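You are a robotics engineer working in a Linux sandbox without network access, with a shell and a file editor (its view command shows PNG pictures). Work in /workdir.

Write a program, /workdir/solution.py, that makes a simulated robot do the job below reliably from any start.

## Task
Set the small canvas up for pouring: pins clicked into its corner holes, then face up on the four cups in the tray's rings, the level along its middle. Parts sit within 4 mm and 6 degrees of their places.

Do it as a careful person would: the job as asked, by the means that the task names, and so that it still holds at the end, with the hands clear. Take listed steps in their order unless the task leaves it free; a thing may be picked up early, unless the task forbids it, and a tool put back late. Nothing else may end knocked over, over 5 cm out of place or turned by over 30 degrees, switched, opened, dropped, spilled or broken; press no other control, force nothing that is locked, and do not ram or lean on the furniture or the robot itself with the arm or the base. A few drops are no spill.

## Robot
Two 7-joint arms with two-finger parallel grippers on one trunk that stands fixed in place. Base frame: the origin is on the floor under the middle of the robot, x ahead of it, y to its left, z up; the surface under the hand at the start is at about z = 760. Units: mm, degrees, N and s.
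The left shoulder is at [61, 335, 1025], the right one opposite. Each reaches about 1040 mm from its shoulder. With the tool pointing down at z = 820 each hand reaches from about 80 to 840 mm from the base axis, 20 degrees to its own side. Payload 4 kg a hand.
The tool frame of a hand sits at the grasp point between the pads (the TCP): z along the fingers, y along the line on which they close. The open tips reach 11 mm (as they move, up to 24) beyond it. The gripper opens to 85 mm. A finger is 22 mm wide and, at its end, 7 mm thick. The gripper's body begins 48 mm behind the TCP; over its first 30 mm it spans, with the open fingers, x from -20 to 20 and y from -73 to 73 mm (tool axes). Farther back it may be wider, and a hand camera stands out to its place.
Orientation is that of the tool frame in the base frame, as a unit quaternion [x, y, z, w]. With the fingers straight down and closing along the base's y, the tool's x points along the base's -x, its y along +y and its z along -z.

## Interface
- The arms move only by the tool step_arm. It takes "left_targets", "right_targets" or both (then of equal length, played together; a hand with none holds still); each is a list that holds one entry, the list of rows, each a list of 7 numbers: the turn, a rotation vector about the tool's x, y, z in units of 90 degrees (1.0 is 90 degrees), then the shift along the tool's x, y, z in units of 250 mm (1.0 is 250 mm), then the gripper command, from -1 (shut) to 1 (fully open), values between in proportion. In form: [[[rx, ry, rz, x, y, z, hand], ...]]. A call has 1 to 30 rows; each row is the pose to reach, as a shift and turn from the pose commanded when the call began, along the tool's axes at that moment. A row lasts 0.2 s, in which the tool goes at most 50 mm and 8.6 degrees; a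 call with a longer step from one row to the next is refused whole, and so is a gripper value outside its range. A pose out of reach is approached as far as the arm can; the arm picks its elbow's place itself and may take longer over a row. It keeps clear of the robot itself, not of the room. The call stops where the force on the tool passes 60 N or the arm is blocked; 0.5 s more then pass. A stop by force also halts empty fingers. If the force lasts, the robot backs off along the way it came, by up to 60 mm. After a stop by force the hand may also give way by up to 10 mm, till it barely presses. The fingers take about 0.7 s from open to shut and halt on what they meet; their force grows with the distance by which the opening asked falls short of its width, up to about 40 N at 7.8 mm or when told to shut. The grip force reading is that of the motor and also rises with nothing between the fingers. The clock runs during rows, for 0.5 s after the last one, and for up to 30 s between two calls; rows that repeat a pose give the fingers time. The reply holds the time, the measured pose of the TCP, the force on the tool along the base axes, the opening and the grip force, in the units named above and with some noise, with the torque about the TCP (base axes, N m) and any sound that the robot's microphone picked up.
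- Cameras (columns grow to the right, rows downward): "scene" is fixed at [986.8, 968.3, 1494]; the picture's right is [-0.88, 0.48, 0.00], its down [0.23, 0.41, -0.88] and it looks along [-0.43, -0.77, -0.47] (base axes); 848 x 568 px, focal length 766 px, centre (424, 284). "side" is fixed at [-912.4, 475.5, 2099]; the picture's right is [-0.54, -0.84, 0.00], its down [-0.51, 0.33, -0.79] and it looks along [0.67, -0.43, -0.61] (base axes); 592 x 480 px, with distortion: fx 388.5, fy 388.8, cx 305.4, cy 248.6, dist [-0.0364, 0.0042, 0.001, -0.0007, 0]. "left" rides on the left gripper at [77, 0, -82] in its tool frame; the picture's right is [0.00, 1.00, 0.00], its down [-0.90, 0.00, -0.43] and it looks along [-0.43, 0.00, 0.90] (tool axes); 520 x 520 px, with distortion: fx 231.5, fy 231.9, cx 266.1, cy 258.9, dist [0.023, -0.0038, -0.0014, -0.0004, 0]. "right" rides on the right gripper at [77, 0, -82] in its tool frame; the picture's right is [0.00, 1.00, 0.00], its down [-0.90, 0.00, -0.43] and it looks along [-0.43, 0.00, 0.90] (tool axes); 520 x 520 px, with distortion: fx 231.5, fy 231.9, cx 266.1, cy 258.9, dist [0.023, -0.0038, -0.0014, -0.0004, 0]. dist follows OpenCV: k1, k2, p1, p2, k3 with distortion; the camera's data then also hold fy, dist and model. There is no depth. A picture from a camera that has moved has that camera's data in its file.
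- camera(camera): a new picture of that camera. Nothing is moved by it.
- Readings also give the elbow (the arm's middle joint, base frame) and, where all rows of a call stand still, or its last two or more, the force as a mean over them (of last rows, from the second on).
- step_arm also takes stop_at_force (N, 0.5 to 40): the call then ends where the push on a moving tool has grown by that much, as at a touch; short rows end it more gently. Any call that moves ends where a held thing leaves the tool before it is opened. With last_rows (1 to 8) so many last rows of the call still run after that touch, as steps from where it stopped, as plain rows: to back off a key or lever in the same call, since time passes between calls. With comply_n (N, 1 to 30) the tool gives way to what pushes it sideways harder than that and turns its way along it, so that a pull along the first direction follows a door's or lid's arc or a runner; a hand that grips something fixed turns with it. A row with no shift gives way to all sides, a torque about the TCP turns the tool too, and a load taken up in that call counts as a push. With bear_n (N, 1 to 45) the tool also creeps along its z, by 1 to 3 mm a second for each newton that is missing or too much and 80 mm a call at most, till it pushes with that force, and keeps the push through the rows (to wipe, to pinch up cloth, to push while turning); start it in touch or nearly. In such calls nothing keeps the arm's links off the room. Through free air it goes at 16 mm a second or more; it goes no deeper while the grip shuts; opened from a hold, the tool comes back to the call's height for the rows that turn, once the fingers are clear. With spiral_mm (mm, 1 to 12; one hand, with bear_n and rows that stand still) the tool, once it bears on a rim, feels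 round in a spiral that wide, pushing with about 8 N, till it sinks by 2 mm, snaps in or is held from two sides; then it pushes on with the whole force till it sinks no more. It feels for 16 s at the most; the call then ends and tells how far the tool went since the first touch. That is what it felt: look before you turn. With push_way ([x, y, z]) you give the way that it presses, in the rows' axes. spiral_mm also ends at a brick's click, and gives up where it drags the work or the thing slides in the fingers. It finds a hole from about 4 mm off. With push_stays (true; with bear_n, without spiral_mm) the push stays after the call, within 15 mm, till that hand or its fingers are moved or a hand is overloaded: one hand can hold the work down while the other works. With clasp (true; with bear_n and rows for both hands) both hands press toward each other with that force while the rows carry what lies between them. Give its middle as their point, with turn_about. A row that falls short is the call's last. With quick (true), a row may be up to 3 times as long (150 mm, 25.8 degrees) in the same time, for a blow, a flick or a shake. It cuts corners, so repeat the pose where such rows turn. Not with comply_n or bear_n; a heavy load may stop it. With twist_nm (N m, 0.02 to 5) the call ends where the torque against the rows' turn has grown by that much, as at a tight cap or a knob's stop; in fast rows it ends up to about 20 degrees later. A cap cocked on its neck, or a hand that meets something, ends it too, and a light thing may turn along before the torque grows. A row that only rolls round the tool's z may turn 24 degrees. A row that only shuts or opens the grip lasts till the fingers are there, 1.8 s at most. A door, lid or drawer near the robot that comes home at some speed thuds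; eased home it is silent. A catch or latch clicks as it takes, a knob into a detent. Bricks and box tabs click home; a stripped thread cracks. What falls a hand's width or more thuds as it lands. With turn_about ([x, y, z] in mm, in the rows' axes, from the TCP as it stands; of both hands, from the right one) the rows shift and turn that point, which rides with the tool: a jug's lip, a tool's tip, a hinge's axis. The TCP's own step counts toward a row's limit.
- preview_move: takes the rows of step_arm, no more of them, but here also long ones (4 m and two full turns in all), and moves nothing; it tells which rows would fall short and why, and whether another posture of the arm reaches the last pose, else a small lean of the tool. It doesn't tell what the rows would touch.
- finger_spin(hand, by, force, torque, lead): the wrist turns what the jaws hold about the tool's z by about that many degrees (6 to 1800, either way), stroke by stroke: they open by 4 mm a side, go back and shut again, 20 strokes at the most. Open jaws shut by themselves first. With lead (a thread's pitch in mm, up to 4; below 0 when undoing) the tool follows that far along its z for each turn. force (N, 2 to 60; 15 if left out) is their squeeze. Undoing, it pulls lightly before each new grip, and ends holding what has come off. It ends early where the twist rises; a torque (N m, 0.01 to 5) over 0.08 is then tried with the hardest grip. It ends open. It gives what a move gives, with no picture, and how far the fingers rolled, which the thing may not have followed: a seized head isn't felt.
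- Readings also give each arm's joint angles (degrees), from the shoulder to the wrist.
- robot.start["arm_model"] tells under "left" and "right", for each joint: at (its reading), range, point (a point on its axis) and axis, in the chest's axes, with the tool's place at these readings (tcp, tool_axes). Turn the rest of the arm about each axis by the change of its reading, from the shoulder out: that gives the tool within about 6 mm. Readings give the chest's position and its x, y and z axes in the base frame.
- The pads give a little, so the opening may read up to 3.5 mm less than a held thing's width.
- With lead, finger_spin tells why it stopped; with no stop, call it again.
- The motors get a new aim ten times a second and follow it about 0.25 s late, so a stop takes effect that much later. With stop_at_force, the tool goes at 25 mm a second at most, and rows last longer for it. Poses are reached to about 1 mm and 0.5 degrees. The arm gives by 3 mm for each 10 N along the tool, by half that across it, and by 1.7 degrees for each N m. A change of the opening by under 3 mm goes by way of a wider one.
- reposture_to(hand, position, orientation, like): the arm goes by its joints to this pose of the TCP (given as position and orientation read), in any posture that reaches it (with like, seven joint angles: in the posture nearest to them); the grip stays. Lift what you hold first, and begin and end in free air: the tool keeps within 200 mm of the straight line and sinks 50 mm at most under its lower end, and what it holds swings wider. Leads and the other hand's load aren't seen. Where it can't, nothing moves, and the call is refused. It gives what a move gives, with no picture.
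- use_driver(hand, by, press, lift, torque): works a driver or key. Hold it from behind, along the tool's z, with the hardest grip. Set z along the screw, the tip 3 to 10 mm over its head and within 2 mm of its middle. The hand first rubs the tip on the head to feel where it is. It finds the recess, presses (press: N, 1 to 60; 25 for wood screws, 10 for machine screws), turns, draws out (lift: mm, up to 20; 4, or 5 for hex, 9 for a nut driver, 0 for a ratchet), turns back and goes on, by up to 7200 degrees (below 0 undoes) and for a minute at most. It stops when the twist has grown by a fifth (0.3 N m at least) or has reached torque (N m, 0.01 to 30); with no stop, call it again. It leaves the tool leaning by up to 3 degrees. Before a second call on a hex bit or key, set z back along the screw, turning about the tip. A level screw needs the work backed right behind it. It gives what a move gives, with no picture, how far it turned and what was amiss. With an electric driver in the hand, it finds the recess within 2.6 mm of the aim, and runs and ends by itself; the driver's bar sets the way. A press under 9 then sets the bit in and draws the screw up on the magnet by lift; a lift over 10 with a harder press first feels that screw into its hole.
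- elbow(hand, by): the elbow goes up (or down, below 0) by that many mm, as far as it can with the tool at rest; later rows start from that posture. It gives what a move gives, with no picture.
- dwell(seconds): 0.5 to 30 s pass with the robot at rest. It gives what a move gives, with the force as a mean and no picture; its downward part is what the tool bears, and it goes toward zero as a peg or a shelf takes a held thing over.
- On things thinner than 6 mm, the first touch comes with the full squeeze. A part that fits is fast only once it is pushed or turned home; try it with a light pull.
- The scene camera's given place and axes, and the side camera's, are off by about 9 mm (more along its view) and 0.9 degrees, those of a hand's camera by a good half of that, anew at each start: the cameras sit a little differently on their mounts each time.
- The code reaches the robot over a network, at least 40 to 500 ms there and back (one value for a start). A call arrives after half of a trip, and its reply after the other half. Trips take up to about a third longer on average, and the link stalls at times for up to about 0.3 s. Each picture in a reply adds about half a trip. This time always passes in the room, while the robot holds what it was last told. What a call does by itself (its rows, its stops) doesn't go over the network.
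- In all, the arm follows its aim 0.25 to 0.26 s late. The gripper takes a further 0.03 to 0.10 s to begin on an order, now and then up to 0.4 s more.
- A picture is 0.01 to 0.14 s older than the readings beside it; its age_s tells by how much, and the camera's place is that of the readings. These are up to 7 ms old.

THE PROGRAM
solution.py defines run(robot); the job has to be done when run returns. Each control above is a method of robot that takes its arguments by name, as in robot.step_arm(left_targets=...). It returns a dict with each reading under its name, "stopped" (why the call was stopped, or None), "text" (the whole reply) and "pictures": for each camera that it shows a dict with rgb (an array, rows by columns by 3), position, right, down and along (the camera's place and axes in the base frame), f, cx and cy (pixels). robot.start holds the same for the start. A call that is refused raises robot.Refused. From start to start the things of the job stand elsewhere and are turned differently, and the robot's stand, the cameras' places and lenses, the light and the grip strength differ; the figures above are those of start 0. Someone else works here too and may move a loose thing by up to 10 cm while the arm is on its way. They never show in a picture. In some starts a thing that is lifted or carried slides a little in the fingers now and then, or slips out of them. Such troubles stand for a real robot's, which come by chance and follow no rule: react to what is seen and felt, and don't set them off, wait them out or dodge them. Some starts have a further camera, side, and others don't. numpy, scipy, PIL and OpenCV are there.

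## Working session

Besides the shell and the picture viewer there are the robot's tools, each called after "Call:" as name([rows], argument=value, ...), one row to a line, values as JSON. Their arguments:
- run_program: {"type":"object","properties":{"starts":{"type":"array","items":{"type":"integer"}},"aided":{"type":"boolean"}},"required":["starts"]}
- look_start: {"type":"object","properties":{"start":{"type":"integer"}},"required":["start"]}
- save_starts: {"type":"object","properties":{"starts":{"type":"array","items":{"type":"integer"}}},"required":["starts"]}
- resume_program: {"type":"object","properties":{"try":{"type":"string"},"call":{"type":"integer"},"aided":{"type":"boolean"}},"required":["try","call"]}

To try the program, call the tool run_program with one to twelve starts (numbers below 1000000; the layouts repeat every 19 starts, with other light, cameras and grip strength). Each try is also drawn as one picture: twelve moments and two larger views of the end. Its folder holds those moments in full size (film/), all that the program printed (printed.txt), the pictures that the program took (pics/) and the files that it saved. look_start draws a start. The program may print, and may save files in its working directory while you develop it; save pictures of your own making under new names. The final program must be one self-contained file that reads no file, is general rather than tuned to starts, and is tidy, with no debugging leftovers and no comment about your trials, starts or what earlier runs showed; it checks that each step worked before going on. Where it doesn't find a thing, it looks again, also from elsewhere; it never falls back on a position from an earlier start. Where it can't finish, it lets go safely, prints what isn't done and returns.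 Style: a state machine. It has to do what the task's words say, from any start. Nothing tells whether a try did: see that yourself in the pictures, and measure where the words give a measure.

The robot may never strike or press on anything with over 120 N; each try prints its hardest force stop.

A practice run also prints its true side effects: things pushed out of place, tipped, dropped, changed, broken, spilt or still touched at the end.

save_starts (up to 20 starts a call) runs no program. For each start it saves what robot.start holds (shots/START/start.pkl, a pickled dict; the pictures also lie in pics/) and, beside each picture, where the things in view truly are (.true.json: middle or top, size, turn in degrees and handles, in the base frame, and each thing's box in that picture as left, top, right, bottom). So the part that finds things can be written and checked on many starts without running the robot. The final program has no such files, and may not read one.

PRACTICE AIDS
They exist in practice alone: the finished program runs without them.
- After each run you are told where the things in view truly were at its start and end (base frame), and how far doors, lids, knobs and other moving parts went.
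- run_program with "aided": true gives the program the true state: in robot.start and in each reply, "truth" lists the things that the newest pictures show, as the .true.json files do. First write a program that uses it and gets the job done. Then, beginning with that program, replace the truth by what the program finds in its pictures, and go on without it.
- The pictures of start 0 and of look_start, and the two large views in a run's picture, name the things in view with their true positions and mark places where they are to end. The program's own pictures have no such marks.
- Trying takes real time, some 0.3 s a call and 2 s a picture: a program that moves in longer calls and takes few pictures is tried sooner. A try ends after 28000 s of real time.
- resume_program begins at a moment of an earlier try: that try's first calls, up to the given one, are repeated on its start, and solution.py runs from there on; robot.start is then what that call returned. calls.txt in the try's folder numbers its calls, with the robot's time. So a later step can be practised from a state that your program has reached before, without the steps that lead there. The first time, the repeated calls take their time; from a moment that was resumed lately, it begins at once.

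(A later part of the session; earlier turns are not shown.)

View /workdir/v/left_0.png

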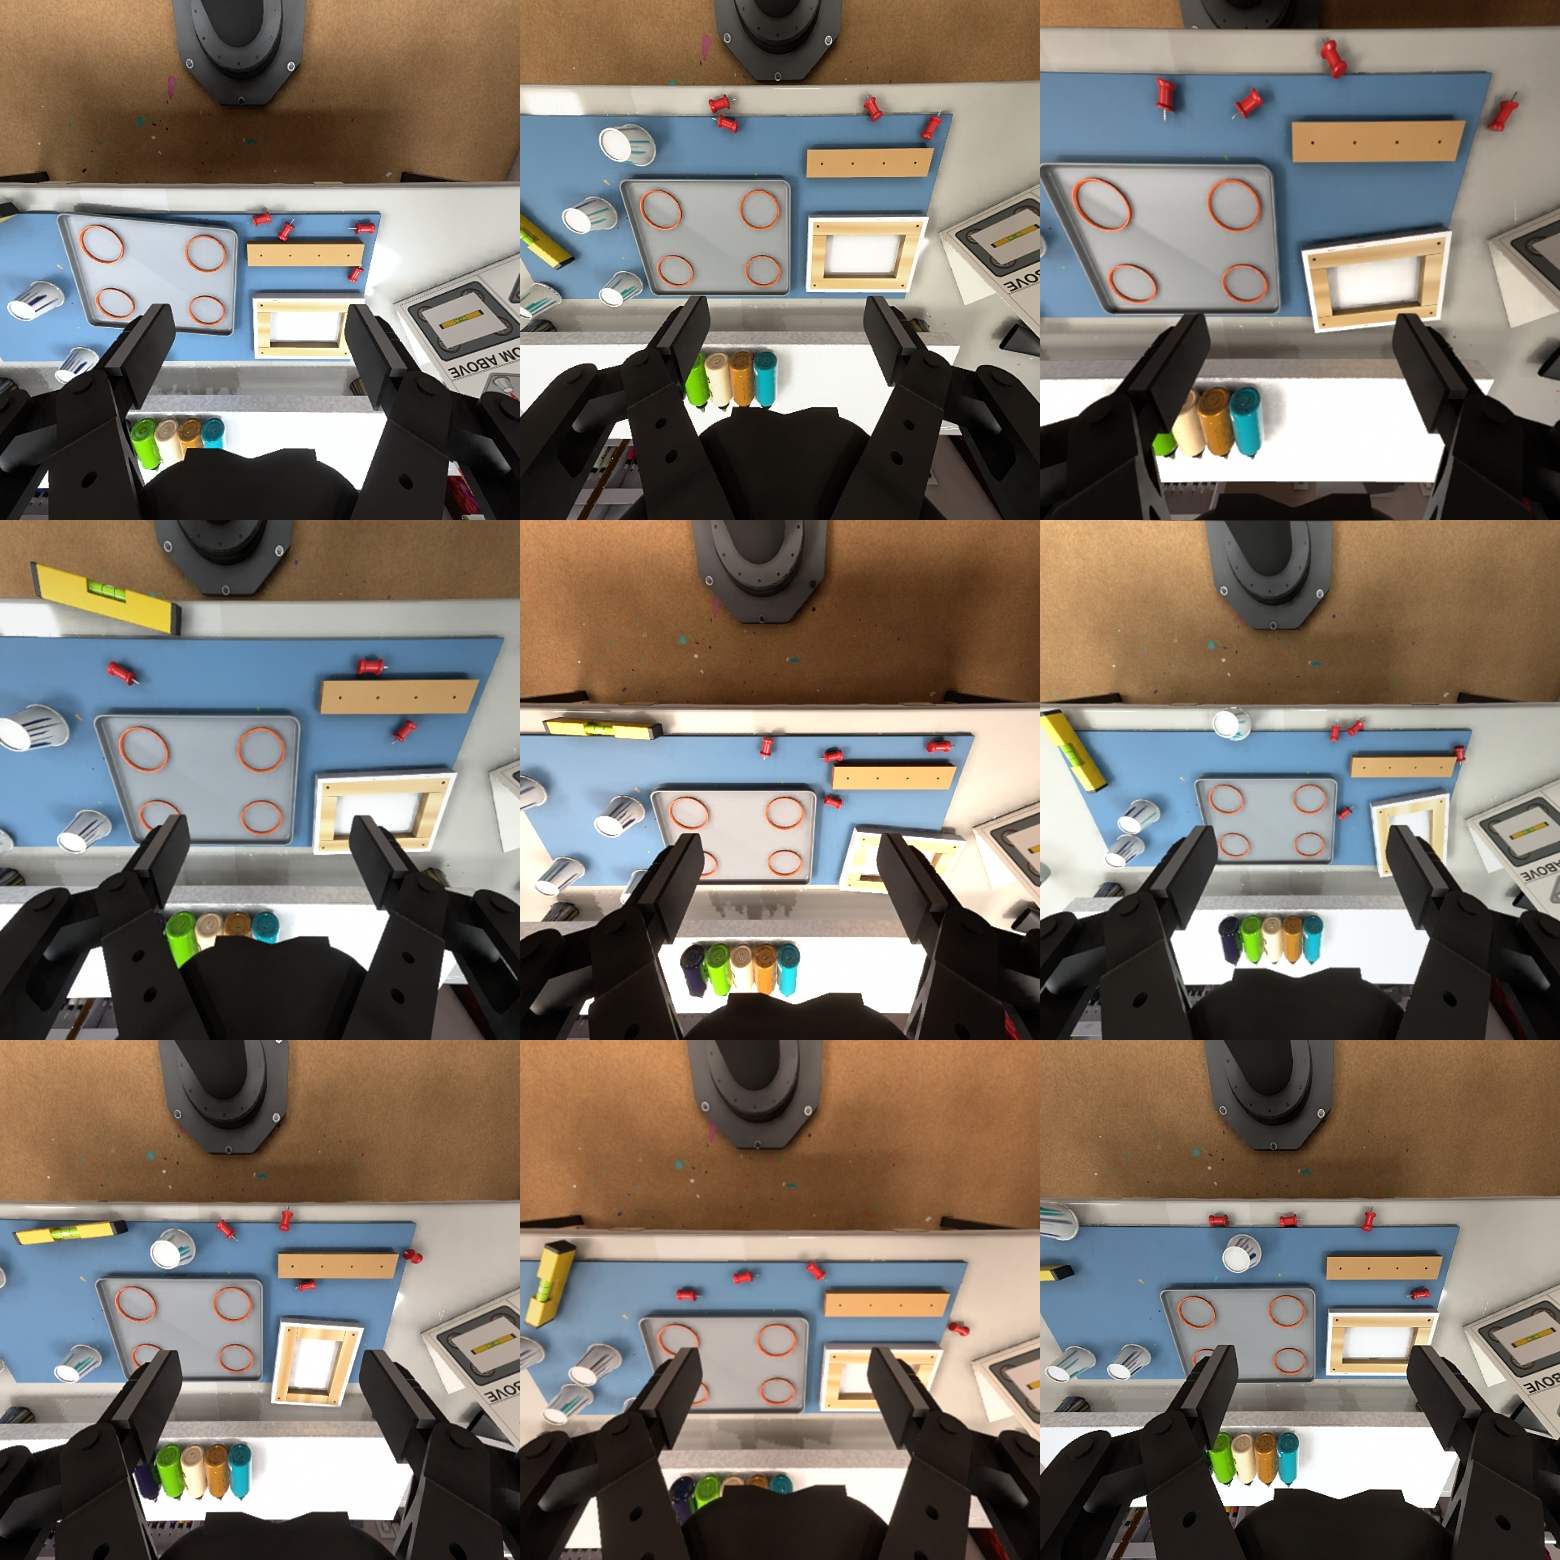

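View /workdir/v/scene_0.png

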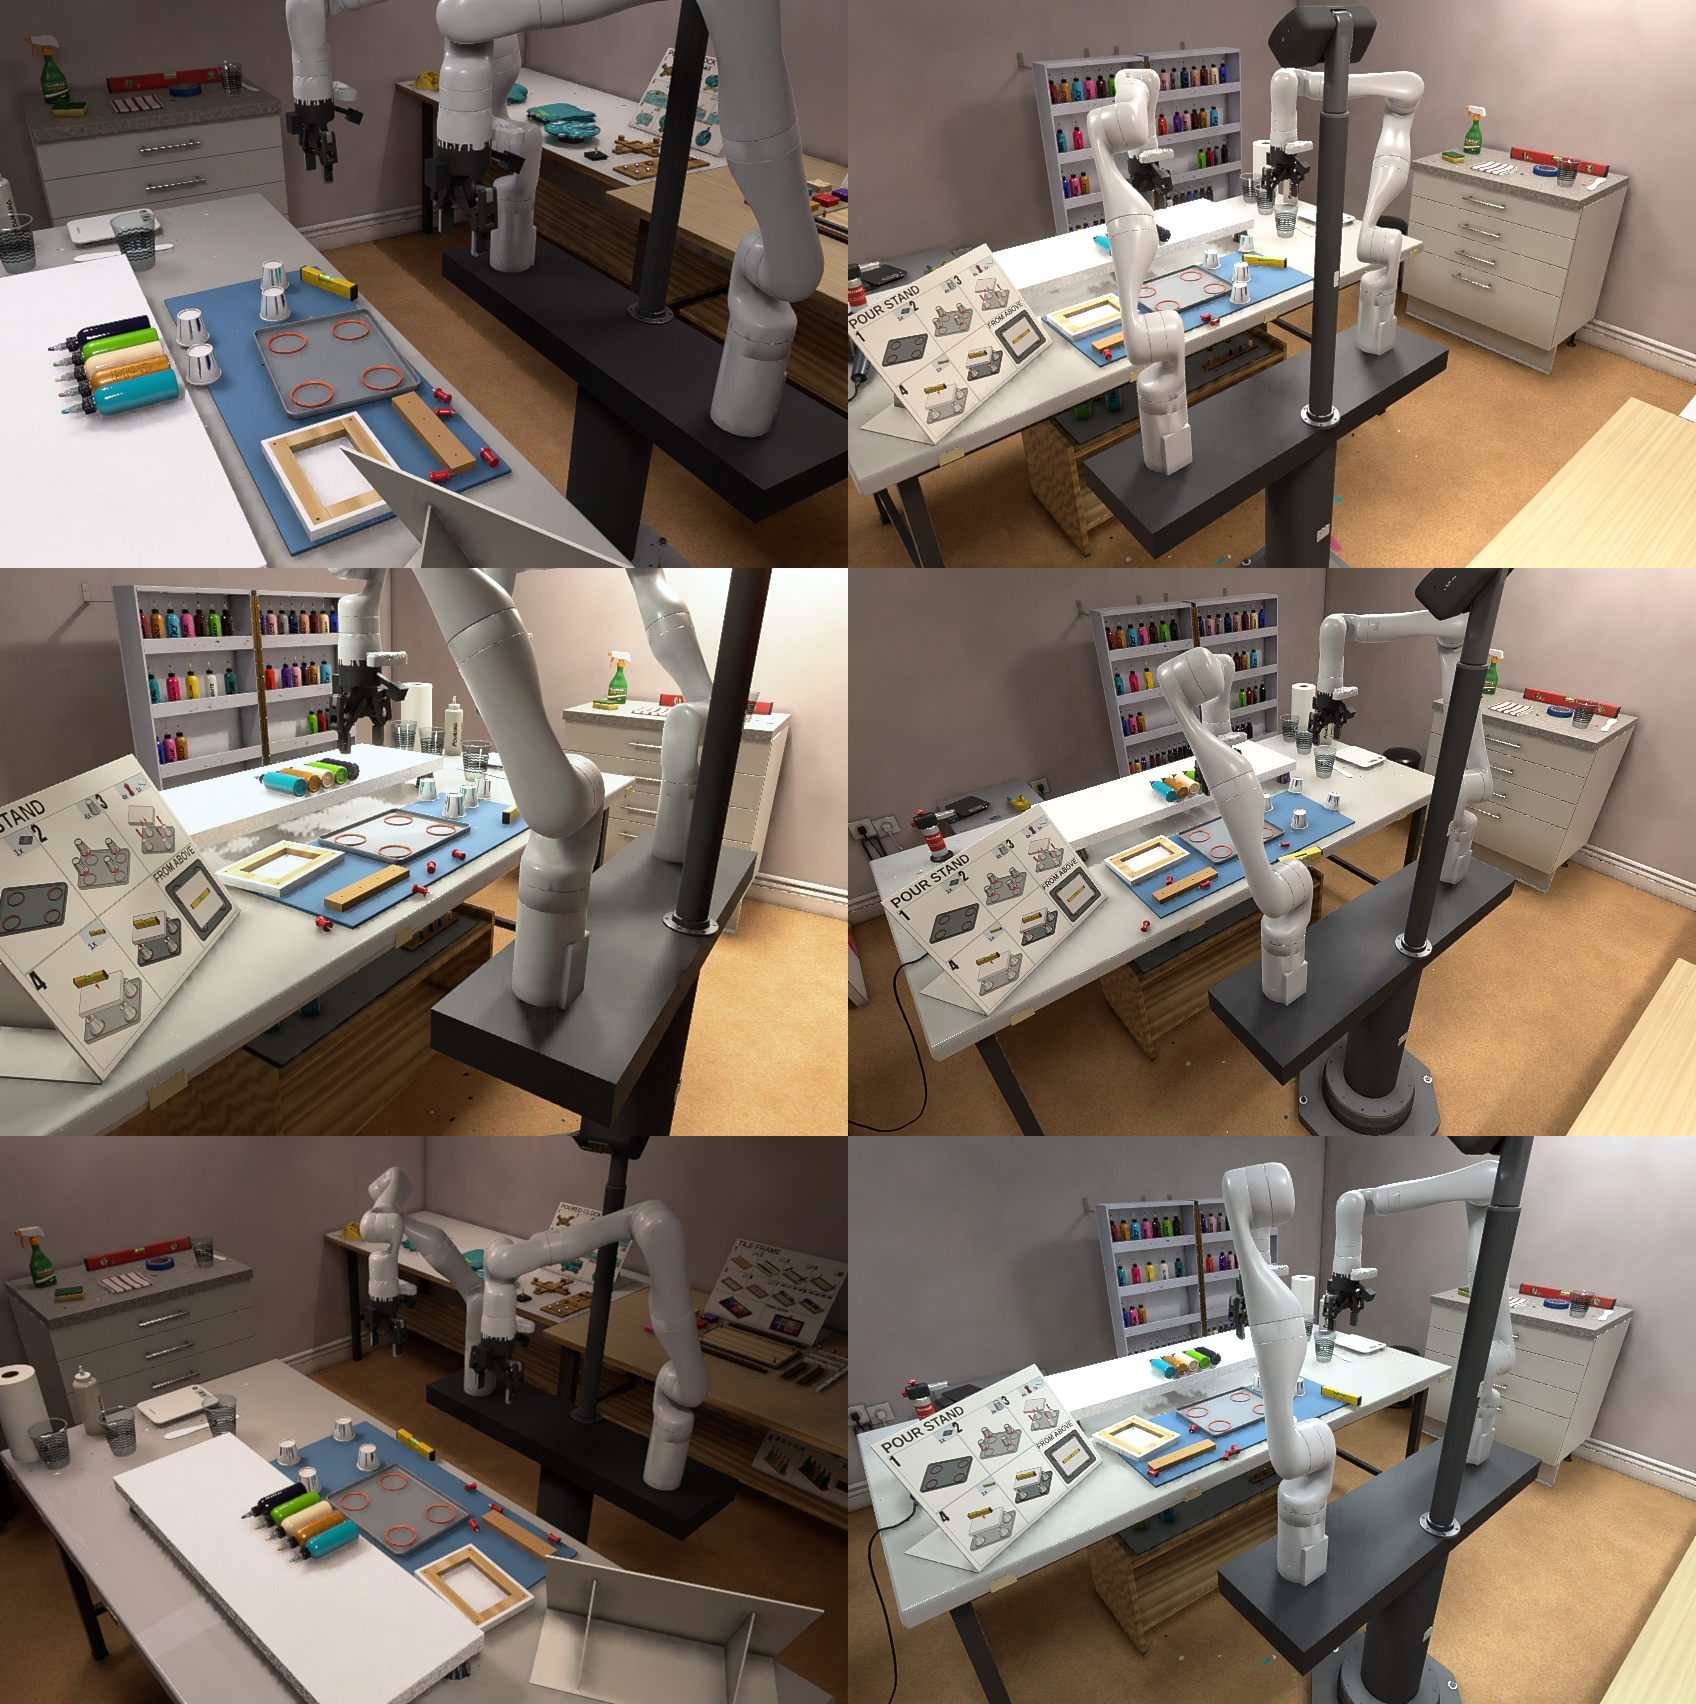

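```bash
cd /workdir; python3 -c "
from PIL import Image
im=Image.open('shots/2/pics/000_scene.png').crop((0,170,260,530)).resize((1040,1440),Image.LANCZOS); im.save('v/card.png')
"
python3 -c "
import pickle,numpy as np
from scipy.spatial.transform import Rotation as R
np.set_printoptions(precision=3,suppress=True)
for s in range(19):
    d=pickle.load(open(f'shots/{s}/start.pkl','rb'))
    for h in ('left','right'):
        p=d['pictures'][h]; Rm=R.from_quat(d[h+'_orientation']).as_matrix()
        print(s,h,Rm.T@(p['position']-d[h+'_position']),Rm.T@p['along'],Rm.T@p['right'],p['f'],p['cx'],p['cy'],p['rgb'].shape,p.get('dist'),p.get('model'), d[h+'_joint angles'])
"
```

```text
0 left [ 76.8  -0.6 -80.2] [-0.43  -0.001  0.903] [-0.     1.     0.001] 231.5 266.1 258.9 (520, 520, 3) [ 0.023 -0.004 -0.001 -0.     0.   ] radial [14.9, 22.2, -24.2, 79.4, 9.0, 80.3, 141.0]
0 right [ 77.1     0.762 -80.899] [-0.431  0.     0.902] [-0.  1. -0.] 231.5 266.1 258.9 (520, 520, 3) [ 0.023 -0.004 -0.001 -0.     0.   ] radial [24.8, 22.3, 50.0, 93.0, -17.8, 73.1, -151.7]
1 left [ 76.4  -0.4 -80.2] [-0.429  0.     0.903] [ 0.  1. -0.] 231.5 266.1 258.9 (520, 520, 3) [ 0.023 -0.004 -0.001 -0.     0.   ] radial [22.8, 38.5, -21.6, 46.7, 13.4, 96.6, 141.5]
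1 right [ 77.639   0.445 -80.855] [-0.429  0.001  0.903] [ 0.001  1.    -0.001] 231.5 266.1 258.9 (520, 520, 3) [ 0.023 -0.004 -0.001 -0.     0.   ] radial [119.6, -40.1, 77.2, 95.8, 39.1, 93.7, 136.7]
2 left [ 76.2   0.7 -79.7] [-0.43  -0.     0.903] [-0.001  1.    -0.   ] 231.5 266.1 258.9 (520, 520, 3) [ 0.023 -0.004 -0.001 -0.     0.   ] radial [-6.4, 30.2, -40.9, 80.4, 19.8, 76.6, 144.9]
2 right [ 77.398  -0.855 -80.4  ] [-0.431  0.001  0.902] [ 0.001  1.    -0.001] 231.5 266.1 258.9 (520, 520, 3) [ 0.023 -0.004 -0.001 -0.     0.   ] radial [-29.6, 31.7, -66.6, 86.1, 29.2, 81.3, 141.7]
3 left [ 76.   -0.7 -79.6] [-0.431  0.002  0.902] [-0.001  1.    -0.002] 231.5 266.1 258.9 (520, 520, 3) [ 0.023 -0.004 -0.001 -0.     0.   ] radial [-3.8, 34.4, -45.4, 75.6, 24.1, 79.7, 139.3]
3 right [ 77.739   0.044 -80.656] [-0.429  0.003  0.903] [-0.     1.    -0.003] 231.5 266.1 258.9 (520, 520, 3) [ 0.023 -0.004 -0.001 -0.     0.   ] radial [-27.2, 31.7, -67.9, 79.9, 29.2, 87.3, 141.2]
4 left [ 77.3  -0.7 -79.9] [-0.429  0.     0.903] [-0.  1. -0.] 231.5 266.1 258.9 (520, 520, 3) [ 0.023 -0.004 -0.001 -0.     0.   ] radial [16.8, 22.6, -21.9, 80.0, 8.4, 79.0, 141.2]
4 right [ 77.041   0.946 -80.554] [-0.428  0.001  0.904] [ 0.001  1.    -0.001] 231.5 266.1 258.9 (520, 520, 3) [ 0.023 -0.004 -0.001 -0.     0.   ] radial [-43.0, 39.5, -86.5, 92.2, 39.5, 86.0, 134.3]
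5 left [ 77.4  -0.8 -80. ] [-0.431  0.001  0.902] [ 0.001  1.    -0.   ] 231.5 266.1 258.9 (520, 520, 3) [ 0.023 -0.004 -0.001 -0.     0.   ] radial [7.5, 18.9, -30.0, 75.1, 9.3, 88.4, 143.6]
5 right [ 76.939   0.961 -80.652] [-0.431 -0.001  0.902] [0.001 1.    0.001] 231.5 266.1 258.9 (520, 520, 3) [ 0.023 -0.004 -0.001 -0.     0.   ] radial [-12.0, 17.1, -46.5, 88.3, 12.5, 79.9, 144.6]
6 left [ 77.3   0.7 -79.9] [-0.43   0.001  0.902] [-0.001  1.    -0.001] 231.5 266.1 258.9 (520, 520, 3) [ 0.023 -0.004 -0.001 -0.     0.   ] radial [-1.2, 18.9, -38.4, 83.2, 11.8, 81.9, 142.7]
6 right [ 76.2  -0.6 -80.9] [-0.43   0.001  0.903] [-0.001  1.    -0.001] 231.5 266.1 258.9 (520, 520, 3) [ 0.023 -0.004 -0.001 -0.     0.   ] radial [-15.7, 11.0, -42.0, 88.0, 7.4, 83.8, 153.5]
7 left [ 77.9   0.1 -80. ] [-0.432 -0.     0.902] [-0.001  1.     0.   ] 231.5 266.1 258.9 (520, 520, 3) [ 0.023 -0.004 -0.001 -0.     0.   ] radial [10.2, 23.4, -30.3, 83.3, 11.9, 76.5, 138.8]
7 right [ 76.3   0.  -80.6] [-0.432  0.001  0.902] [-0.001  1.    -0.001] 231.5 266.1 258.9 (520, 520, 3) [ 0.023 -0.004 -0.001 -0.     0.   ] radial [-27.6, 18.4, -64.4, 88.1, 16.6, 83.9, 142.6]
8 left [ 75.8  -0.1 -79.8] [-0.43   0.     0.903] [-0.001  1.    -0.   ] 231.5 266.1 258.9 (520, 520, 3) [ 0.023 -0.004 -0.001 -0.     0.   ] radial [-0.2, 19.3, -38.5, 80.9, 12.0, 83.9, 142.1]
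8 right [ 78.     -0.156 -80.8  ] [-0.431  0.001  0.902] [ 0.001  1.    -0.   ] 231.5 266.1 258.9 (520, 520, 3) [ 0.023 -0.004 -0.001 -0.     0.   ] radial [-47.5, 33.4, -83.6, 91.6, 33.3, 85.1, 142.0]
9 left [ 77.5  -0.4 -80. ] [-0.43   0.001  0.903] [ 0.001  1.    -0.001] 231.5 266.1 258.9 (520, 520, 3) [ 0.023 -0.004 -0.001 -0.     0.   ] radial [19.2, 22.8, -20.2, 75.4, 7.8, 83.2, 141.1]
9 right [ 76.5   0.7 -81. ] [-0.431  0.001  0.903] [ 0.     1.    -0.001] 231.5 266.1 258.9 (520, 520, 3) [ 0.023 -0.004 -0.001 -0.     0.   ] radial [-29.1, 20.3, -69.2, 86.2, 18.9, 86.4, 139.9]
10 left [ 77.3  -0.6 -79.8] [-0.431  0.001  0.902] [-0.002  1.    -0.002] 231.5 266.1 258.9 (520, 520, 3) [ 0.023 -0.004 -0.001 -0.     0.   ] radial [26.6, 37.0, -10.2, 42.6, 6.2, 100.7, 146.4]
10 right [ 76.738   0.838 -80.855] [-0.43   0.002  0.903] [-0.001  1.    -0.003] 231.5 266.1 258.9 (520, 520, 3) [ 0.023 -0.004 -0.001 -0.     0.   ] radial [26.8, 17.0, 58.4, 88.5, -14.6, 82.5, -147.6]
11 left [ 76.2  -0.2 -79.4] [-0.432  0.001  0.902] [-0.002  1.    -0.001] 231.5 266.1 258.9 (520, 520, 3) [ 0.023 -0.004 -0.001 -0.     0.   ] radial [20.7, 23.5, -19.0, 76.5, 7.5, 81.2, 140.7]
11 right [ 77.7   0.  -80.8] [-0.433  0.001  0.902] [-0.001  1.    -0.002] 231.5 266.1 258.9 (520, 520, 3) [ 0.023 -0.004 -0.001 -0.     0.   ] radial [42.1, 28.1, 82.8, 98.8, -28.5, 78.9, -134.3]
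12 left [ 75.8   0.3 -79.8] [-0.431  0.     0.902] [-0.     1.    -0.001] 231.5 266.1 258.9 (520, 520, 3) [ 0.023 -0.004 -0.001 -0.     0.   ] radial [4.0, 34.2, -36.4, 72.2, 19.8, 79.7, 141.0]
12 right [ 77.738  -0.5   -80.956] [-0.431  0.     0.902] [ 0.001  1.    -0.   ] 231.5 266.1 258.9 (520, 520, 3) [ 0.023 -0.004 -0.001 -0.     0.   ] radial [36.8, 31.1, 66.6, 84.9, -28.6, 82.5, -149.5]
13 left [ 77.9  -0.5 -80.2] [-0.429 -0.     0.903] [-0.  1.  0.] 231.5 266.1 258.9 (520, 520, 3) [ 0.023 -0.004 -0.001 -0.     0.   ] radial [13.0, 35.3, -26.5, 67.9, 15.2, 80.1, 142.1]
13 right [ 76.7   0.5 -80.9] [-0.43  -0.     0.903] [0. 1. 0.] 231.5 266.1 258.9 (520, 520, 3) [ 0.023 -0.004 -0.001 -0.     0.   ] radial [31.1, 22.0, 62.9, 88.8, -19.8, 81.2, -146.9]
14 left [ 77.201   0.585 -80.201] [-0.431  0.001  0.903] [ 0.001  1.    -0.001] 231.5 266.1 258.9 (520, 520, 3) [ 0.023 -0.004 -0.001 -0.     0.   ] radial [0.0, 22.6, -42.6, 81.0, 15.2, 82.2, 137.6]
14 right [ 77.137  -0.754 -80.854] [-0.429  0.001  0.903] [ 0.001  1.    -0.   ] 231.5 266.1 258.9 (520, 520, 3) [ 0.023 -0.004 -0.001 -0.     0.   ] radial [-40.7, 39.2, -83.8, 92.1, 39.2, 84.4, 134.1]
15 left [ 77.1  -1.  -79.8] [-0.43  -0.001  0.903] [-0.001  1.     0.001] 231.5 266.1 258.9 (520, 520, 3) [ 0.023 -0.004 -0.001 -0.     0.   ] radial [13.1, 36.0, -29.1, 64.2, 16.7, 83.7, 140.8]
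15 right [ 77.039   0.9   -80.554] [-0.43  -0.001  0.903] [0.    1.    0.001] 231.5 266.1 258.9 (520, 520, 3) [ 0.023 -0.004 -0.001 -0.     0.   ] radial [27.0, 26.3, 64.0, 77.5, -23.5, 90.2, -145.7]
16 left [ 76.4   0.9 -80.2] [-0.429  0.001  0.903] [ 0.001  1.    -0.   ] 231.5 266.1 258.9 (520, 520, 3) [ 0.023 -0.004 -0.001 -0.     0.   ] radial [3.8, 22.7, -36.8, 84.5, 13.7, 77.4, 138.5]
16 right [ 77.098  -0.954 -80.7  ] [-0.43   0.002  0.903] [ 0.002  1.    -0.001] 231.5 266.1 258.9 (520, 520, 3) [ 0.023 -0.004 -0.001 -0.     0.   ] radial [-37.2, 30.9, -73.5, 86.4, 29.7, 84.6, 143.2]
17 left [ 76.4   0.8 -80.2] [-0.432  0.     0.902] [ 0.  1. -0.] 231.5 266.1 258.9 (520, 520, 3) [ 0.023 -0.004 -0.001 -0.     0.   ] radial [-27.4, 34.9, -70.7, 82.8, 32.8, 85.1, 137.4]
17 right [ 76.9  -0.7 -80.9] [-0.431 -0.     0.902] [-0.  1.  0.] 231.5 266.1 258.9 (520, 520, 3) [ 0.023 -0.004 -0.001 -0.     0.   ] radial [-19.6, 31.7, -55.7, 85.7, 26.5, 76.6, 141.8]
18 left [ 77.   -0.8 -80. ] [-0.43   0.001  0.903] [-0.     1.    -0.001] 231.5 266.1 258.9 (520, 520, 3) [ 0.023 -0.004 -0.001 -0.     0.   ] radial [-0.8, 17.1, -35.4, 83.7, 9.9, 82.3, 145.3]
18 right [ 77.339   0.6   -80.755] [-0.43   0.     0.903] [-0.001  1.    -0.001] 231.5 266.1 258.9 (520, 520, 3) [ 0.023 -0.004 -0.001 -0.     0.   ] radial [-38.6, 25.6, -85.8, 86.3, 25.6, 91.5, 134.0]
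```

View /workdir/v/card.png

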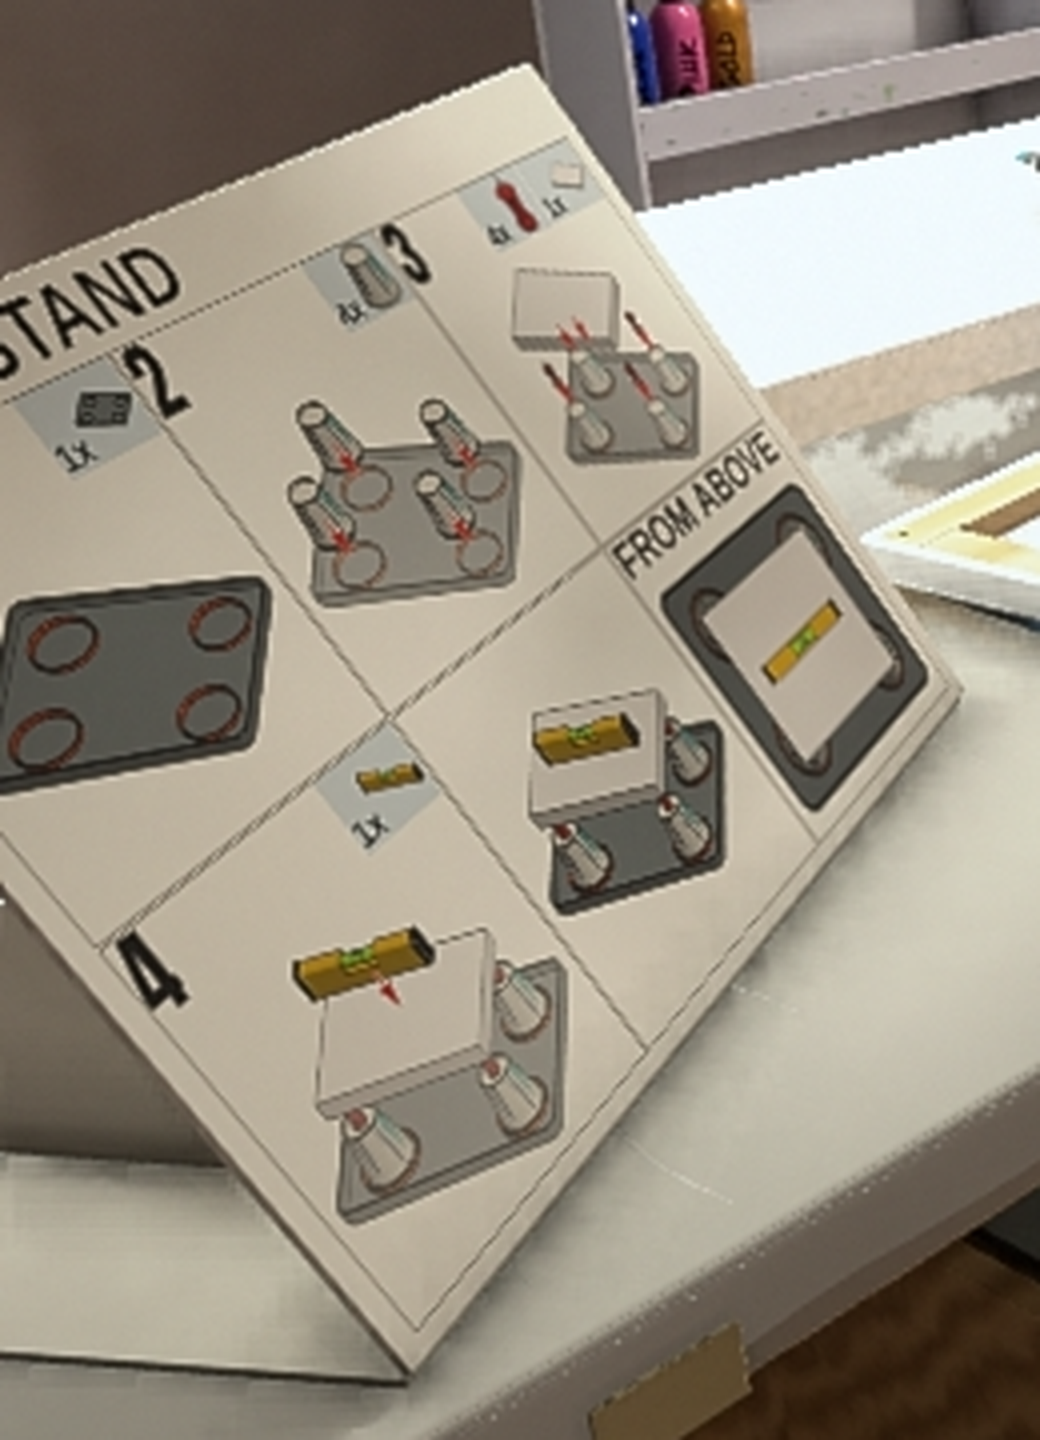

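View /workdir/v/left_9.png

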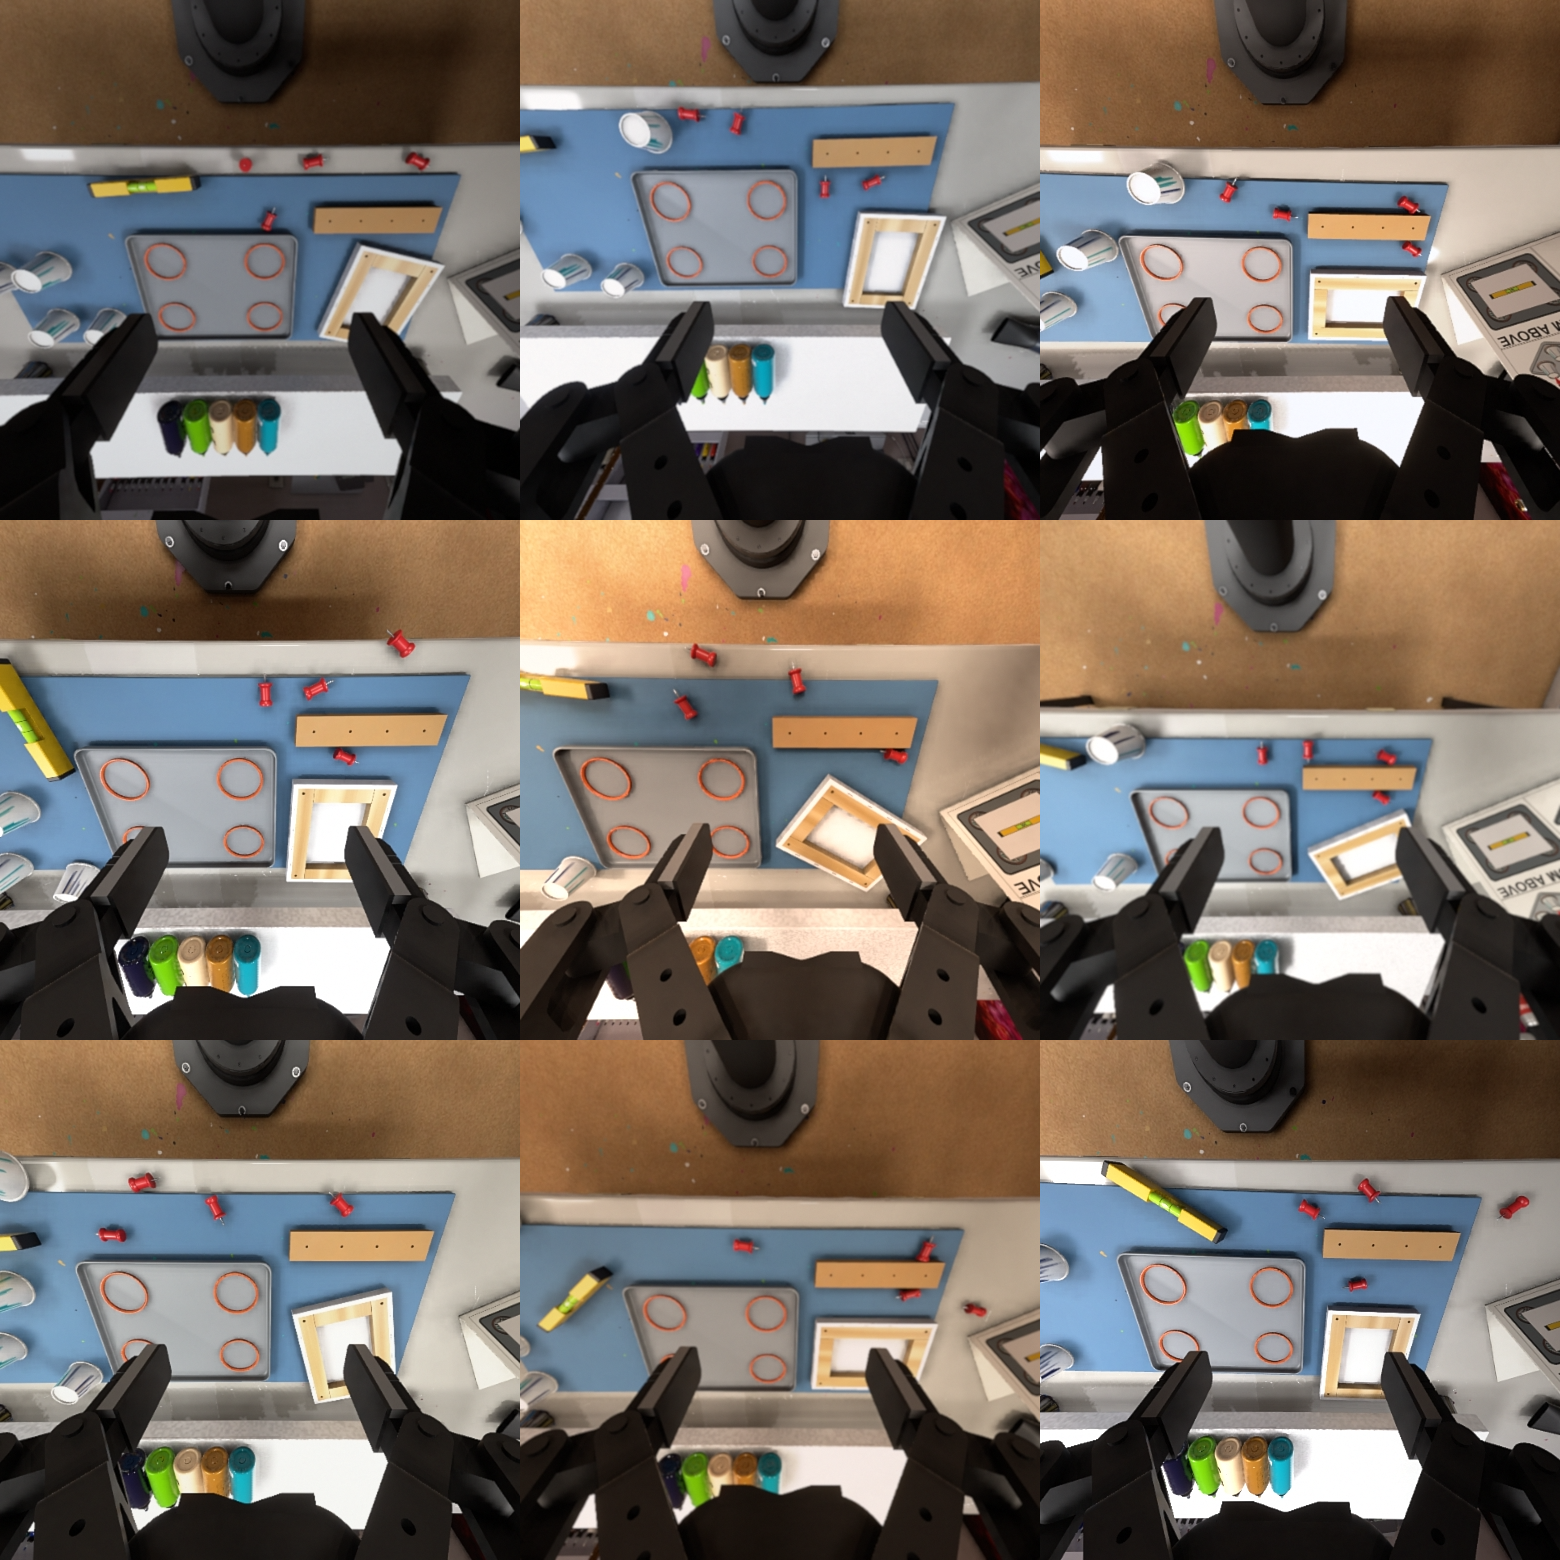

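```bash
cd /workdir; cat > solution.py <<'EOF'
import numpy as np, time, os, sys, pickle
from scipy.spatial.transform import Rotation as Rot

def pose(r,h):
    return np.array(r[h+'_position'],float), Rot.from_quat(r[h+'_orientation']).as_matrix()

class Bot:
    def __init__(s,robot):
        s.r=robot; s.last=robot.start; s.g={'left':1.0,'right':1.0}
    def move(s,h,p,R,g=None,step=45,ang=8,hold=1,**kw):
        p0,R0=pose(s.last,h)
        if g is not None: s.g[h]=g
        d=R0.T@(np.array(p,float)-p0); w=Rot.from_matrix(R0.T@R).as_rotvec()
        n=max(1,int(np.ceil(max(np.linalg.norm(d)/step,np.degrees(np.linalg.norm(w))/ang))))
        rows=[list(w*(i/n)/(np.pi/2))+list(d*(i/n)/250)+[s.g[h]] for i in range(1,n+1)]
        rows+=[rows[-1]]*hold
        t=time.time()
        s.last=s.r.step_arm(**{h+'_targets':[rows]},**kw)
        p1,R1=pose(s.last,h)
        print('move',h,n,'real',round(time.time()-t,2),'t',s.last['t'],'err',np.round(p1-p,2),np.round(np.degrees(Rot.from_matrix(R1@R.T).as_rotvec()),2),list(s.last.get('pictures',{})),s.last['stopped'],s.last[h+'_joint angles'])
        return s.last
def down(yaw=0,tilt=0):
    return Rot.from_euler('z',yaw,degrees=True).as_matrix()@np.diag([-1.,1,-1])@Rot.from_euler('y',tilt,degrees=True).as_matrix()

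def run(robot):
    print(os.getcwd(), os.path.exists('/workdir/shots'), sys.version)
    b=Bot(robot)
    r=b.move('left',[520,130,830],down(0))
    print(r['text']); print(r.keys())
    t=time.time(); c=robot.camera(camera='left'); print(time.time()-t, c['text'], c.keys())
    r=b.move('left',[700,173,850],down(0)); robot.camera(camera='left')
    r=b.move('left',[620,-100,870],down(0)); robot.camera(camera='left')
    r=b.move('right',[560,-370,880],down(0)); robot.camera(camera='right')
    print(robot.preview_move(left_targets=[[[0,0,0,0,0,0.1,1]]]))
    # right camera looks at the left hand
    r=b.move('left',[560,0,950],down(0))
    r=b.move('right',[560,-300,1000],down(90,0))
    r=b.move('right',[540,-200,950],down(90,-65)); robot.camera(camera='right')
    r=b.move('left',[560,0,950],down(0),g=-0.5,hold=4); robot.camera(camera='right');robot.camera(camera='left')
    print(robot.dwell(seconds=0.5)['text'])
    robot.camera(camera='scene')
EOF
```

```text
(no output)
```

Call:
run_program(starts=[0], aided=true)

```text
start 0: the program ran to its end; ended at 26 s after 18 calls; force stops 0; side effects: none; picture: runs/002_start0/film.png
truly, at the start (base frame, mm): drip tray middle [589.0, -98.0, 776.0], turned 84.0 degrees; riser cup middle [622.0, -312.0, 793.0], turned -63.0 degrees; riser cup middle [584.0, -428.0, 793.0], turned 99.0 degrees; riser cup middle [797.0, -166.0, 793.0], turned -78.0 degrees; riser cup middle [784.0, -298.0, 793.0], turned -71.0 degrees; small canvas middle [695.0, 173.0, 777.0], turned -90.0 degrees; pocket level middle [490.0, -362.0, 783.0], turned 114.0 degrees; giant push pin middle [477.0, 84.0, 777.0], turned -164.0 degrees; giant push pin middle [490.0, 131.0, 777.0], turned 60.0 degrees; giant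 push pin middle [568.0, 254.0, 777.0], turned 70.0 degrees; giant push pin middle [491.0, 247.0, 777.0], turned -179.0 degrees; cork block middle [535.0, 160.0, 776.0], turned -90.0 degrees; blue work board middle [635.0, -100.0, 764.0], turned -90.0 degrees
truly, at the end (base frame, mm): drip tray middle [589.0, -98.0, 776.0], turned 84.0 degrees; riser cup middle [622.0, -312.0, 793.0], turned -63.0 degrees; riser cup middle [584.0, -428.0, 793.0], turned 99.0 degrees; riser cup middle [797.0, -166.0, 793.0], turned -78.0 degrees; riser cup middle [784.0, -298.0, 793.0], turned -71.0 degrees; small canvas middle [695.0, 173.0, 777.0], turned -90.0 degrees; pocket level middle [490.0, -362.0, 783.0], turned 114.0 degrees; giant push pin middle [477.0, 84.0, 777.0], turned -164.0 degrees; giant push pin middle [490.0, 131.0, 777.0], turned 60.0 degrees; giant push pin middle [568.0, 254.0, 777.0], turned 70.0 degrees; giant push pin middle [491.0, 247.0, 777.0], turned -179.0 degrees; blue work board middle [635.0, -100.0, 764.0], turned -90.0 degrees; cork block middle [535.0, 160.0, 776.0], turned -90.0 degrees; teal paint bottle middle [924.0, -8.0, 870.0], turned -91.0 degrees; gold paint bottle middle [923.0, -53.0, 870.0], turned -91.0 degrees; cream paint bottle middle [924.0, -97.0, 870.0], turned -91.0 degrees
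ot_top_z': [767.0, 786.0]}, {'name': 'giant push pin', 'centre': [490.0, 131.0, 777.0], 'size': [18.0, 18.0, 38.0], 'yaw': 60.0, 'tilt': 91, 'foot_top_z': [767.0, 786.0]}, {'name': 'giant push pin', 'centre': [568.0, 254.0, 777.0], 'size': [18.0, 18.0, 38.0], 'yaw': 70.0, 'tilt': 91, 'foot_top_z': [767.0, 786.0]}, {'name': 'giant push pin', 'centre': [491.0, 247.0, 777.0], 'size': [18.0, 18.0, 38.0], 'yaw': -179.0, 'tilt': 91, 'foot_top_z': [767.0, 786.0]}, {'name': 'blue work board', 'centre': [635.0, -100.0, 764.0], 'size': [760.0, 330.0, 8.0], 'yaw': -90.0, 'tilt': 0, 'foot_top_z': [760.0, 768.0]}, {'name': 'cork block', 'centre': [535.0, 160.0, 776.0], 'size': [190.0, 40.0, 16.0], 'yaw': -90.0, 'tilt': 0, 'foot_top_z': [768.0, 784.0]}, {'name': 'cream paint bottle', 'centre': [924.0, -97.0, 870.0], 'size': [44.0, 43.0, 122.0], 'yaw': -91.0, 'tilt': 90, 'foot_top_z': [848.0, 892.0]}, {'name': 'green paint bottle', 'centre': [923.0, -141.0, 870.0], 'size': [44.0, 43.0, 122.0], 'yaw': -91.0, 'tilt': 90, 'foot_top_z': [848.0, 892.0]}, {'name': 'gold paint bottle', 'centre': [923.0, -53.0, 870.0], 'size': [44.0, 43.0, 122.0], 'yaw': -91.0, 'tilt': 90, 'foot_top_z': [848.0, 892.0]}], 'pictures': {}}
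move left 4 real 1.35 t 14.4 err [ 0.7 -1.6 -0.7] [ 0.   -0.23  0.11] [] None [25.1, 45.6, -19.2, 57.9, 14.0, 78.3, 138.3]
move right 12 real 1.79 t 17.9 err [-1.1  0.1  1.4] [-0.08 -0.24  0.16] [] None [17.5, 28.5, 23.1, 78.7, -11.1, 74.8, -83.9]
move right 9 real 1.67 t 20.7 err [-2.  -0.5 -0.7] [-0.    0.22 -0.34] [] None [-17.0, 45.2, 1.1, 95.0, -61.4, 81.9, -38.1]
move left 1 real 1.37 t 23.1 err [ 0.1  0.7 -0.9] [ 0.   -0.23  0.  ] [] None [24.9, 45.4, -19.2, 58.4, 14.0, 78.0, 138.4]
t: 25.5
left_position: [560.1, 0.7, 949.1]
left_orientation: [0.0, 1.0, 0.0, 0.002]
left_ft_force: [0.5, 0.7, -0.6]
left_mean force: [-0.13, 0.22, -0.05]
left_wrist_torque: [0.04, -0.02, -0.05]
left_gripper_width: 21.4
left_grasp_force: 0.1
left_joint angles: [24.9, 45.4, -19.2, 58.4, 14.0, 78.0, 138.4]
left_elbow: [332.4, 209.3, 1320.2]
right_position: [538.0, -200.4, 949.3]
right_orientation: [-0.594, 0.599, 0.379, 0.38]
right_ft_force: [0.0, 0.3, 0.1]
right_mean force: [-0.06, 0.0, -0.01]
right_wrist_torque: [0.03, -0.03, 0.01]
right_gripper_width: 85.1
right_grasp_force: 0.1
right_joint angles: [-17.0, 45.1, 1.1, 95.0, -61.4, 81.9, -38.2]
right_elbow: [344.1, -422.4, 1321.6]
chest position: [-0.1, 0.1, 1024.6]
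chest axes: [[1.0, 0.0, 0.0], [0.0, 1.0, 0.0], [0.0, 0.0, 1.0]]
```

```bash
cd /workdir; ls -R runs/002_start0 | head -60; cut -c1-400 runs/002_start0/printed.txt | head -50; cat runs/002_start0/calls.txt | cut -c1-200
```

```text
runs/002_start0:
calls.txt
film
film.png
pics
printed.txt
solution.py

runs/002_start0/film:
00_0s.png
01_5s.png
02_5s.png
03_11s.png
04_11s.png
05_18s.png
06_18s.png
07_23s.png
08_23s.png
09_26s.png
10_26s.png
11_26s.png

runs/002_start0/pics:
000_left.json
000_left.png
000_right.json
000_right.png
000_scene.json
000_scene.png
000_side.json
000_side.png
002_left.json
002_left.png
004_left.json
004_left.png
007_left.json
007_left.png
010_right.json
010_right.png
016_right.json
016_right.png
019_right.json
019_right.png
020_left.json
020_left.png
022_scene.json
022_scene.png
/workdir/runs/002_start0 True 3.13.15 (main, Aug  5 2026, 12:25:43) [GCC 15.3.0]
move left 6 real 1.19 t 2.1 err [-1.2  0.  -2.9] [0.   0.11 0.  ] [] None [11.8, 41.5, -18.8, 92.1, 16.4, 49.1, 143.0]
t: 2.1
left_position: [518.8, 130.0, 827.1]
left_orientation: [0.0, 1.0, 0.0, -0.001]
left_ft_force: [-0.5, 0.2, 0.1]
left_wrist_torque: [0.01, -0.01, 0.0]
left_gripper_width: 85.3
left_grasp_force: 0.1
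left_joint angles: [11.8, 41.5, -18.8, 92.1, 16.4, 49.1, 143.0]
left_elbow: [332.0, 279.0, 1341.1]
right_position: [479.5, -403.9, 1009.4]
right_orientation: [0.001, 1.0, 0.001, 0.0]
right_ft_force: [0.2, 0.5, -0.2]
right_wrist_torque: [0.01, 0.0, 0.01]
right_gripper_width: 85.1
right_grasp_force: 0.1
right_joint angles: [24.8, 22.3, 50.0, 93.0, -17.8, 73.1, -151.7]
right_elbow: [212.8, -268.3, 1413.4]
left joints allow a turn about the tool's z of: [70.0, -360.0]
chest position: [-0.1, 0.1, 1024.6]
chest axes: [[1.0, 0.0, 0.0], [0.0, 1.0, 0.0], [0.0, 0.0, 1.0]]
dict_keys(['stopped', 'text', 't', 'left_position', 'left_orientation', 'left_ft_force', 'left_wrist_torque', 'left_gripper_width', 'left_grasp_force', 'left_joint angles', 'left_elbow', 'right_position', 'right_orientation', 'right_ft_force', 'right_wrist_torque', 'right_gripper_width', 'right_grasp_force', 'right_joint angles', 'right_elbow', "left joints allow a turn about the tool's z of", 'ch
1.1131765842437744 taken dict_keys(['stopped', 'text', 'taken', 'truth', 'pictures'])
move left 5 real 1.14 t 4.7 err [1.6 1.9 2. ] [0.   0.11 0.  ] [] None [6.8, 59.8, -19.5, 46.9, 17.3, 75.5, 158.6]
move left 7 real 1.55 t 8.5 err [ 1.  -1.7  3. ] [ 0.    0.11 -0.11] [] None [35.0, 70.4, -18.2, 18.1, 17.1, 92.4, 139.4]
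move right 4 real 1.22 t 10.8 err [ 1.6  0.1 -1.2] [ 0.11  0.   -0.11] [] None [20.6, 40.4, 42.5, 90.2, -30.1, 61.4, -150.2]
{'stopped': None, 'text': 'every row is in reach', 'every row is in reach': '', 'truth': [{'name': 'drip tray', 'centre': [589.0, -98.0, 776.0], 'size': [280.0, 225.0, 16.0], 'yaw': 84.0, 'tilt': 0, 'foot_top_z': [768.0, 784.0]}, {'name': 'riser cup', 'centre': [622.0, -312.0, 793.0], 'size': [58.0, 58.0, 51.0], 'yaw': -63.0, 'tilt': 0, 'foot_top_z': [768.0, 819.0]}, {'name': 'riser cup', 'centre'
move left 4 real 1.35 t 14.4 err [ 0.7 -1.6 -0.7] [ 0.   -0.23  0.11] [] None [25.1, 45.6, -19.2, 57.9, 14.0, 78.3, 138.3]
move right 12 real 1.79 t 17.9 err [-1.1  0.1  1.4] [-0.08 -0.24  0.16] [] None [17.5, 28.5, 23.1, 78.7, -11.1, 74.8, -83.9]
move right 9 real 1.67 t 20.7 err [-2.  -0.5 -0.7] [-0.    0.22 -0.34] [] None [-17.0, 45.2, 1.1, 95.0, -61.4, 81.9, -38.1]
move left 1 real 1.37 t 23.1 err [ 0.1  0.7 -0.9] [ 0.   -0.23  0.  ] [] None [24.9, 45.4, -19.2, 58.4, 14.0, 78.0, 138.4]
t: 25.5
left_position: [560.1, 0.7, 949.1]
left_orientation: [0.0, 1.0, 0.0, 0.002]
left_ft_force: [0.5, 0.7, -0.6]
left_mean force: [-0.13, 0.22, -0.05]
left_wrist_torque: [0.04, -0.02, -0.05]
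left_gripper_width: 21.4
left_grasp_force: 0.1
left_joint angles: [24.9, 45.4, -19.2, 58.4, 14.0, 78.0, 138.4]
left_elbow: [332.4, 209.3, 1320.2]
right_position: [538.0, -200.4, 949.3]
right_orientation: [-0.594, 0.599, 0.379, 0.38]
right_ft_force: [0.0, 0.3, 0.1]
right_mean force: [-0.06, 0.0, -0.01]
right_wrist_torque: [0.03, -0.03, 0.01]
right_gripper_width: 85.1
right_grasp_force: 0.1
right_joint angles: [-17.0, 45.1, 1.1, 95.0, -61.4, 81.9, -38.2]
1 2.1 s step_arm
2 2.5 s camera
3 4.7 s step_arm
4 5.1 s camera
5 8.5 s step_arm
6 8.8 s camera
7 10.8 s step_arm
8 11.2 s camera
9 11.7 s preview_move
10 14.4 s step_arm
11 17.9 s step_arm
12 20.7 s step_arm
13 21.1 s camera
14 23.1 s step_arm
15 23.4 s camera
16 23.9 s camera
17 25.5 s dwell
18 25.8 s camera
```

```bash
cd /workdir; cat > mont.py <<'EOF'
import sys
from PIL import Image
# usage: mont.py out cols scale files...
out,n,sc=sys.argv[1],int(sys.argv[2]),float(sys.argv[3]); fs=sys.argv[4:]
ims=[]
for f in fs:
    box=None
    if '@' in f:
        f,b=f.split('@'); box=tuple(int(x) for x in b.split(','))
    im=Image.open(f).convert('RGB')
    if box: im=im.crop(box)
    ims.append(im.resize((int(im.width*sc),int(im.height*sc)),Image.LANCZOS))
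w=max(i.width for i in ims); h=max(i.height for i in ims)
M=Image.new('RGB',(w*min(n,len(ims)),h*((len(ims)+n-1)//n)))
for k,i in enumerate(ims): M.paste(i,((k%n)*w,(k//n)*h))
M.save(out)
EOF
P=runs/002_start0/pics; python3 mont.py v/a.png 2 1.6 $P/002_left.png $P/004_left.png $P/007_left.png $P/010_right.png;  python3 mont.py v/b.png 2 1.6 $P/016_right.png $P/019_right.png $P/020_left.png $P/022_scene.png@200,0,720,520
```

```text
(no output)
```

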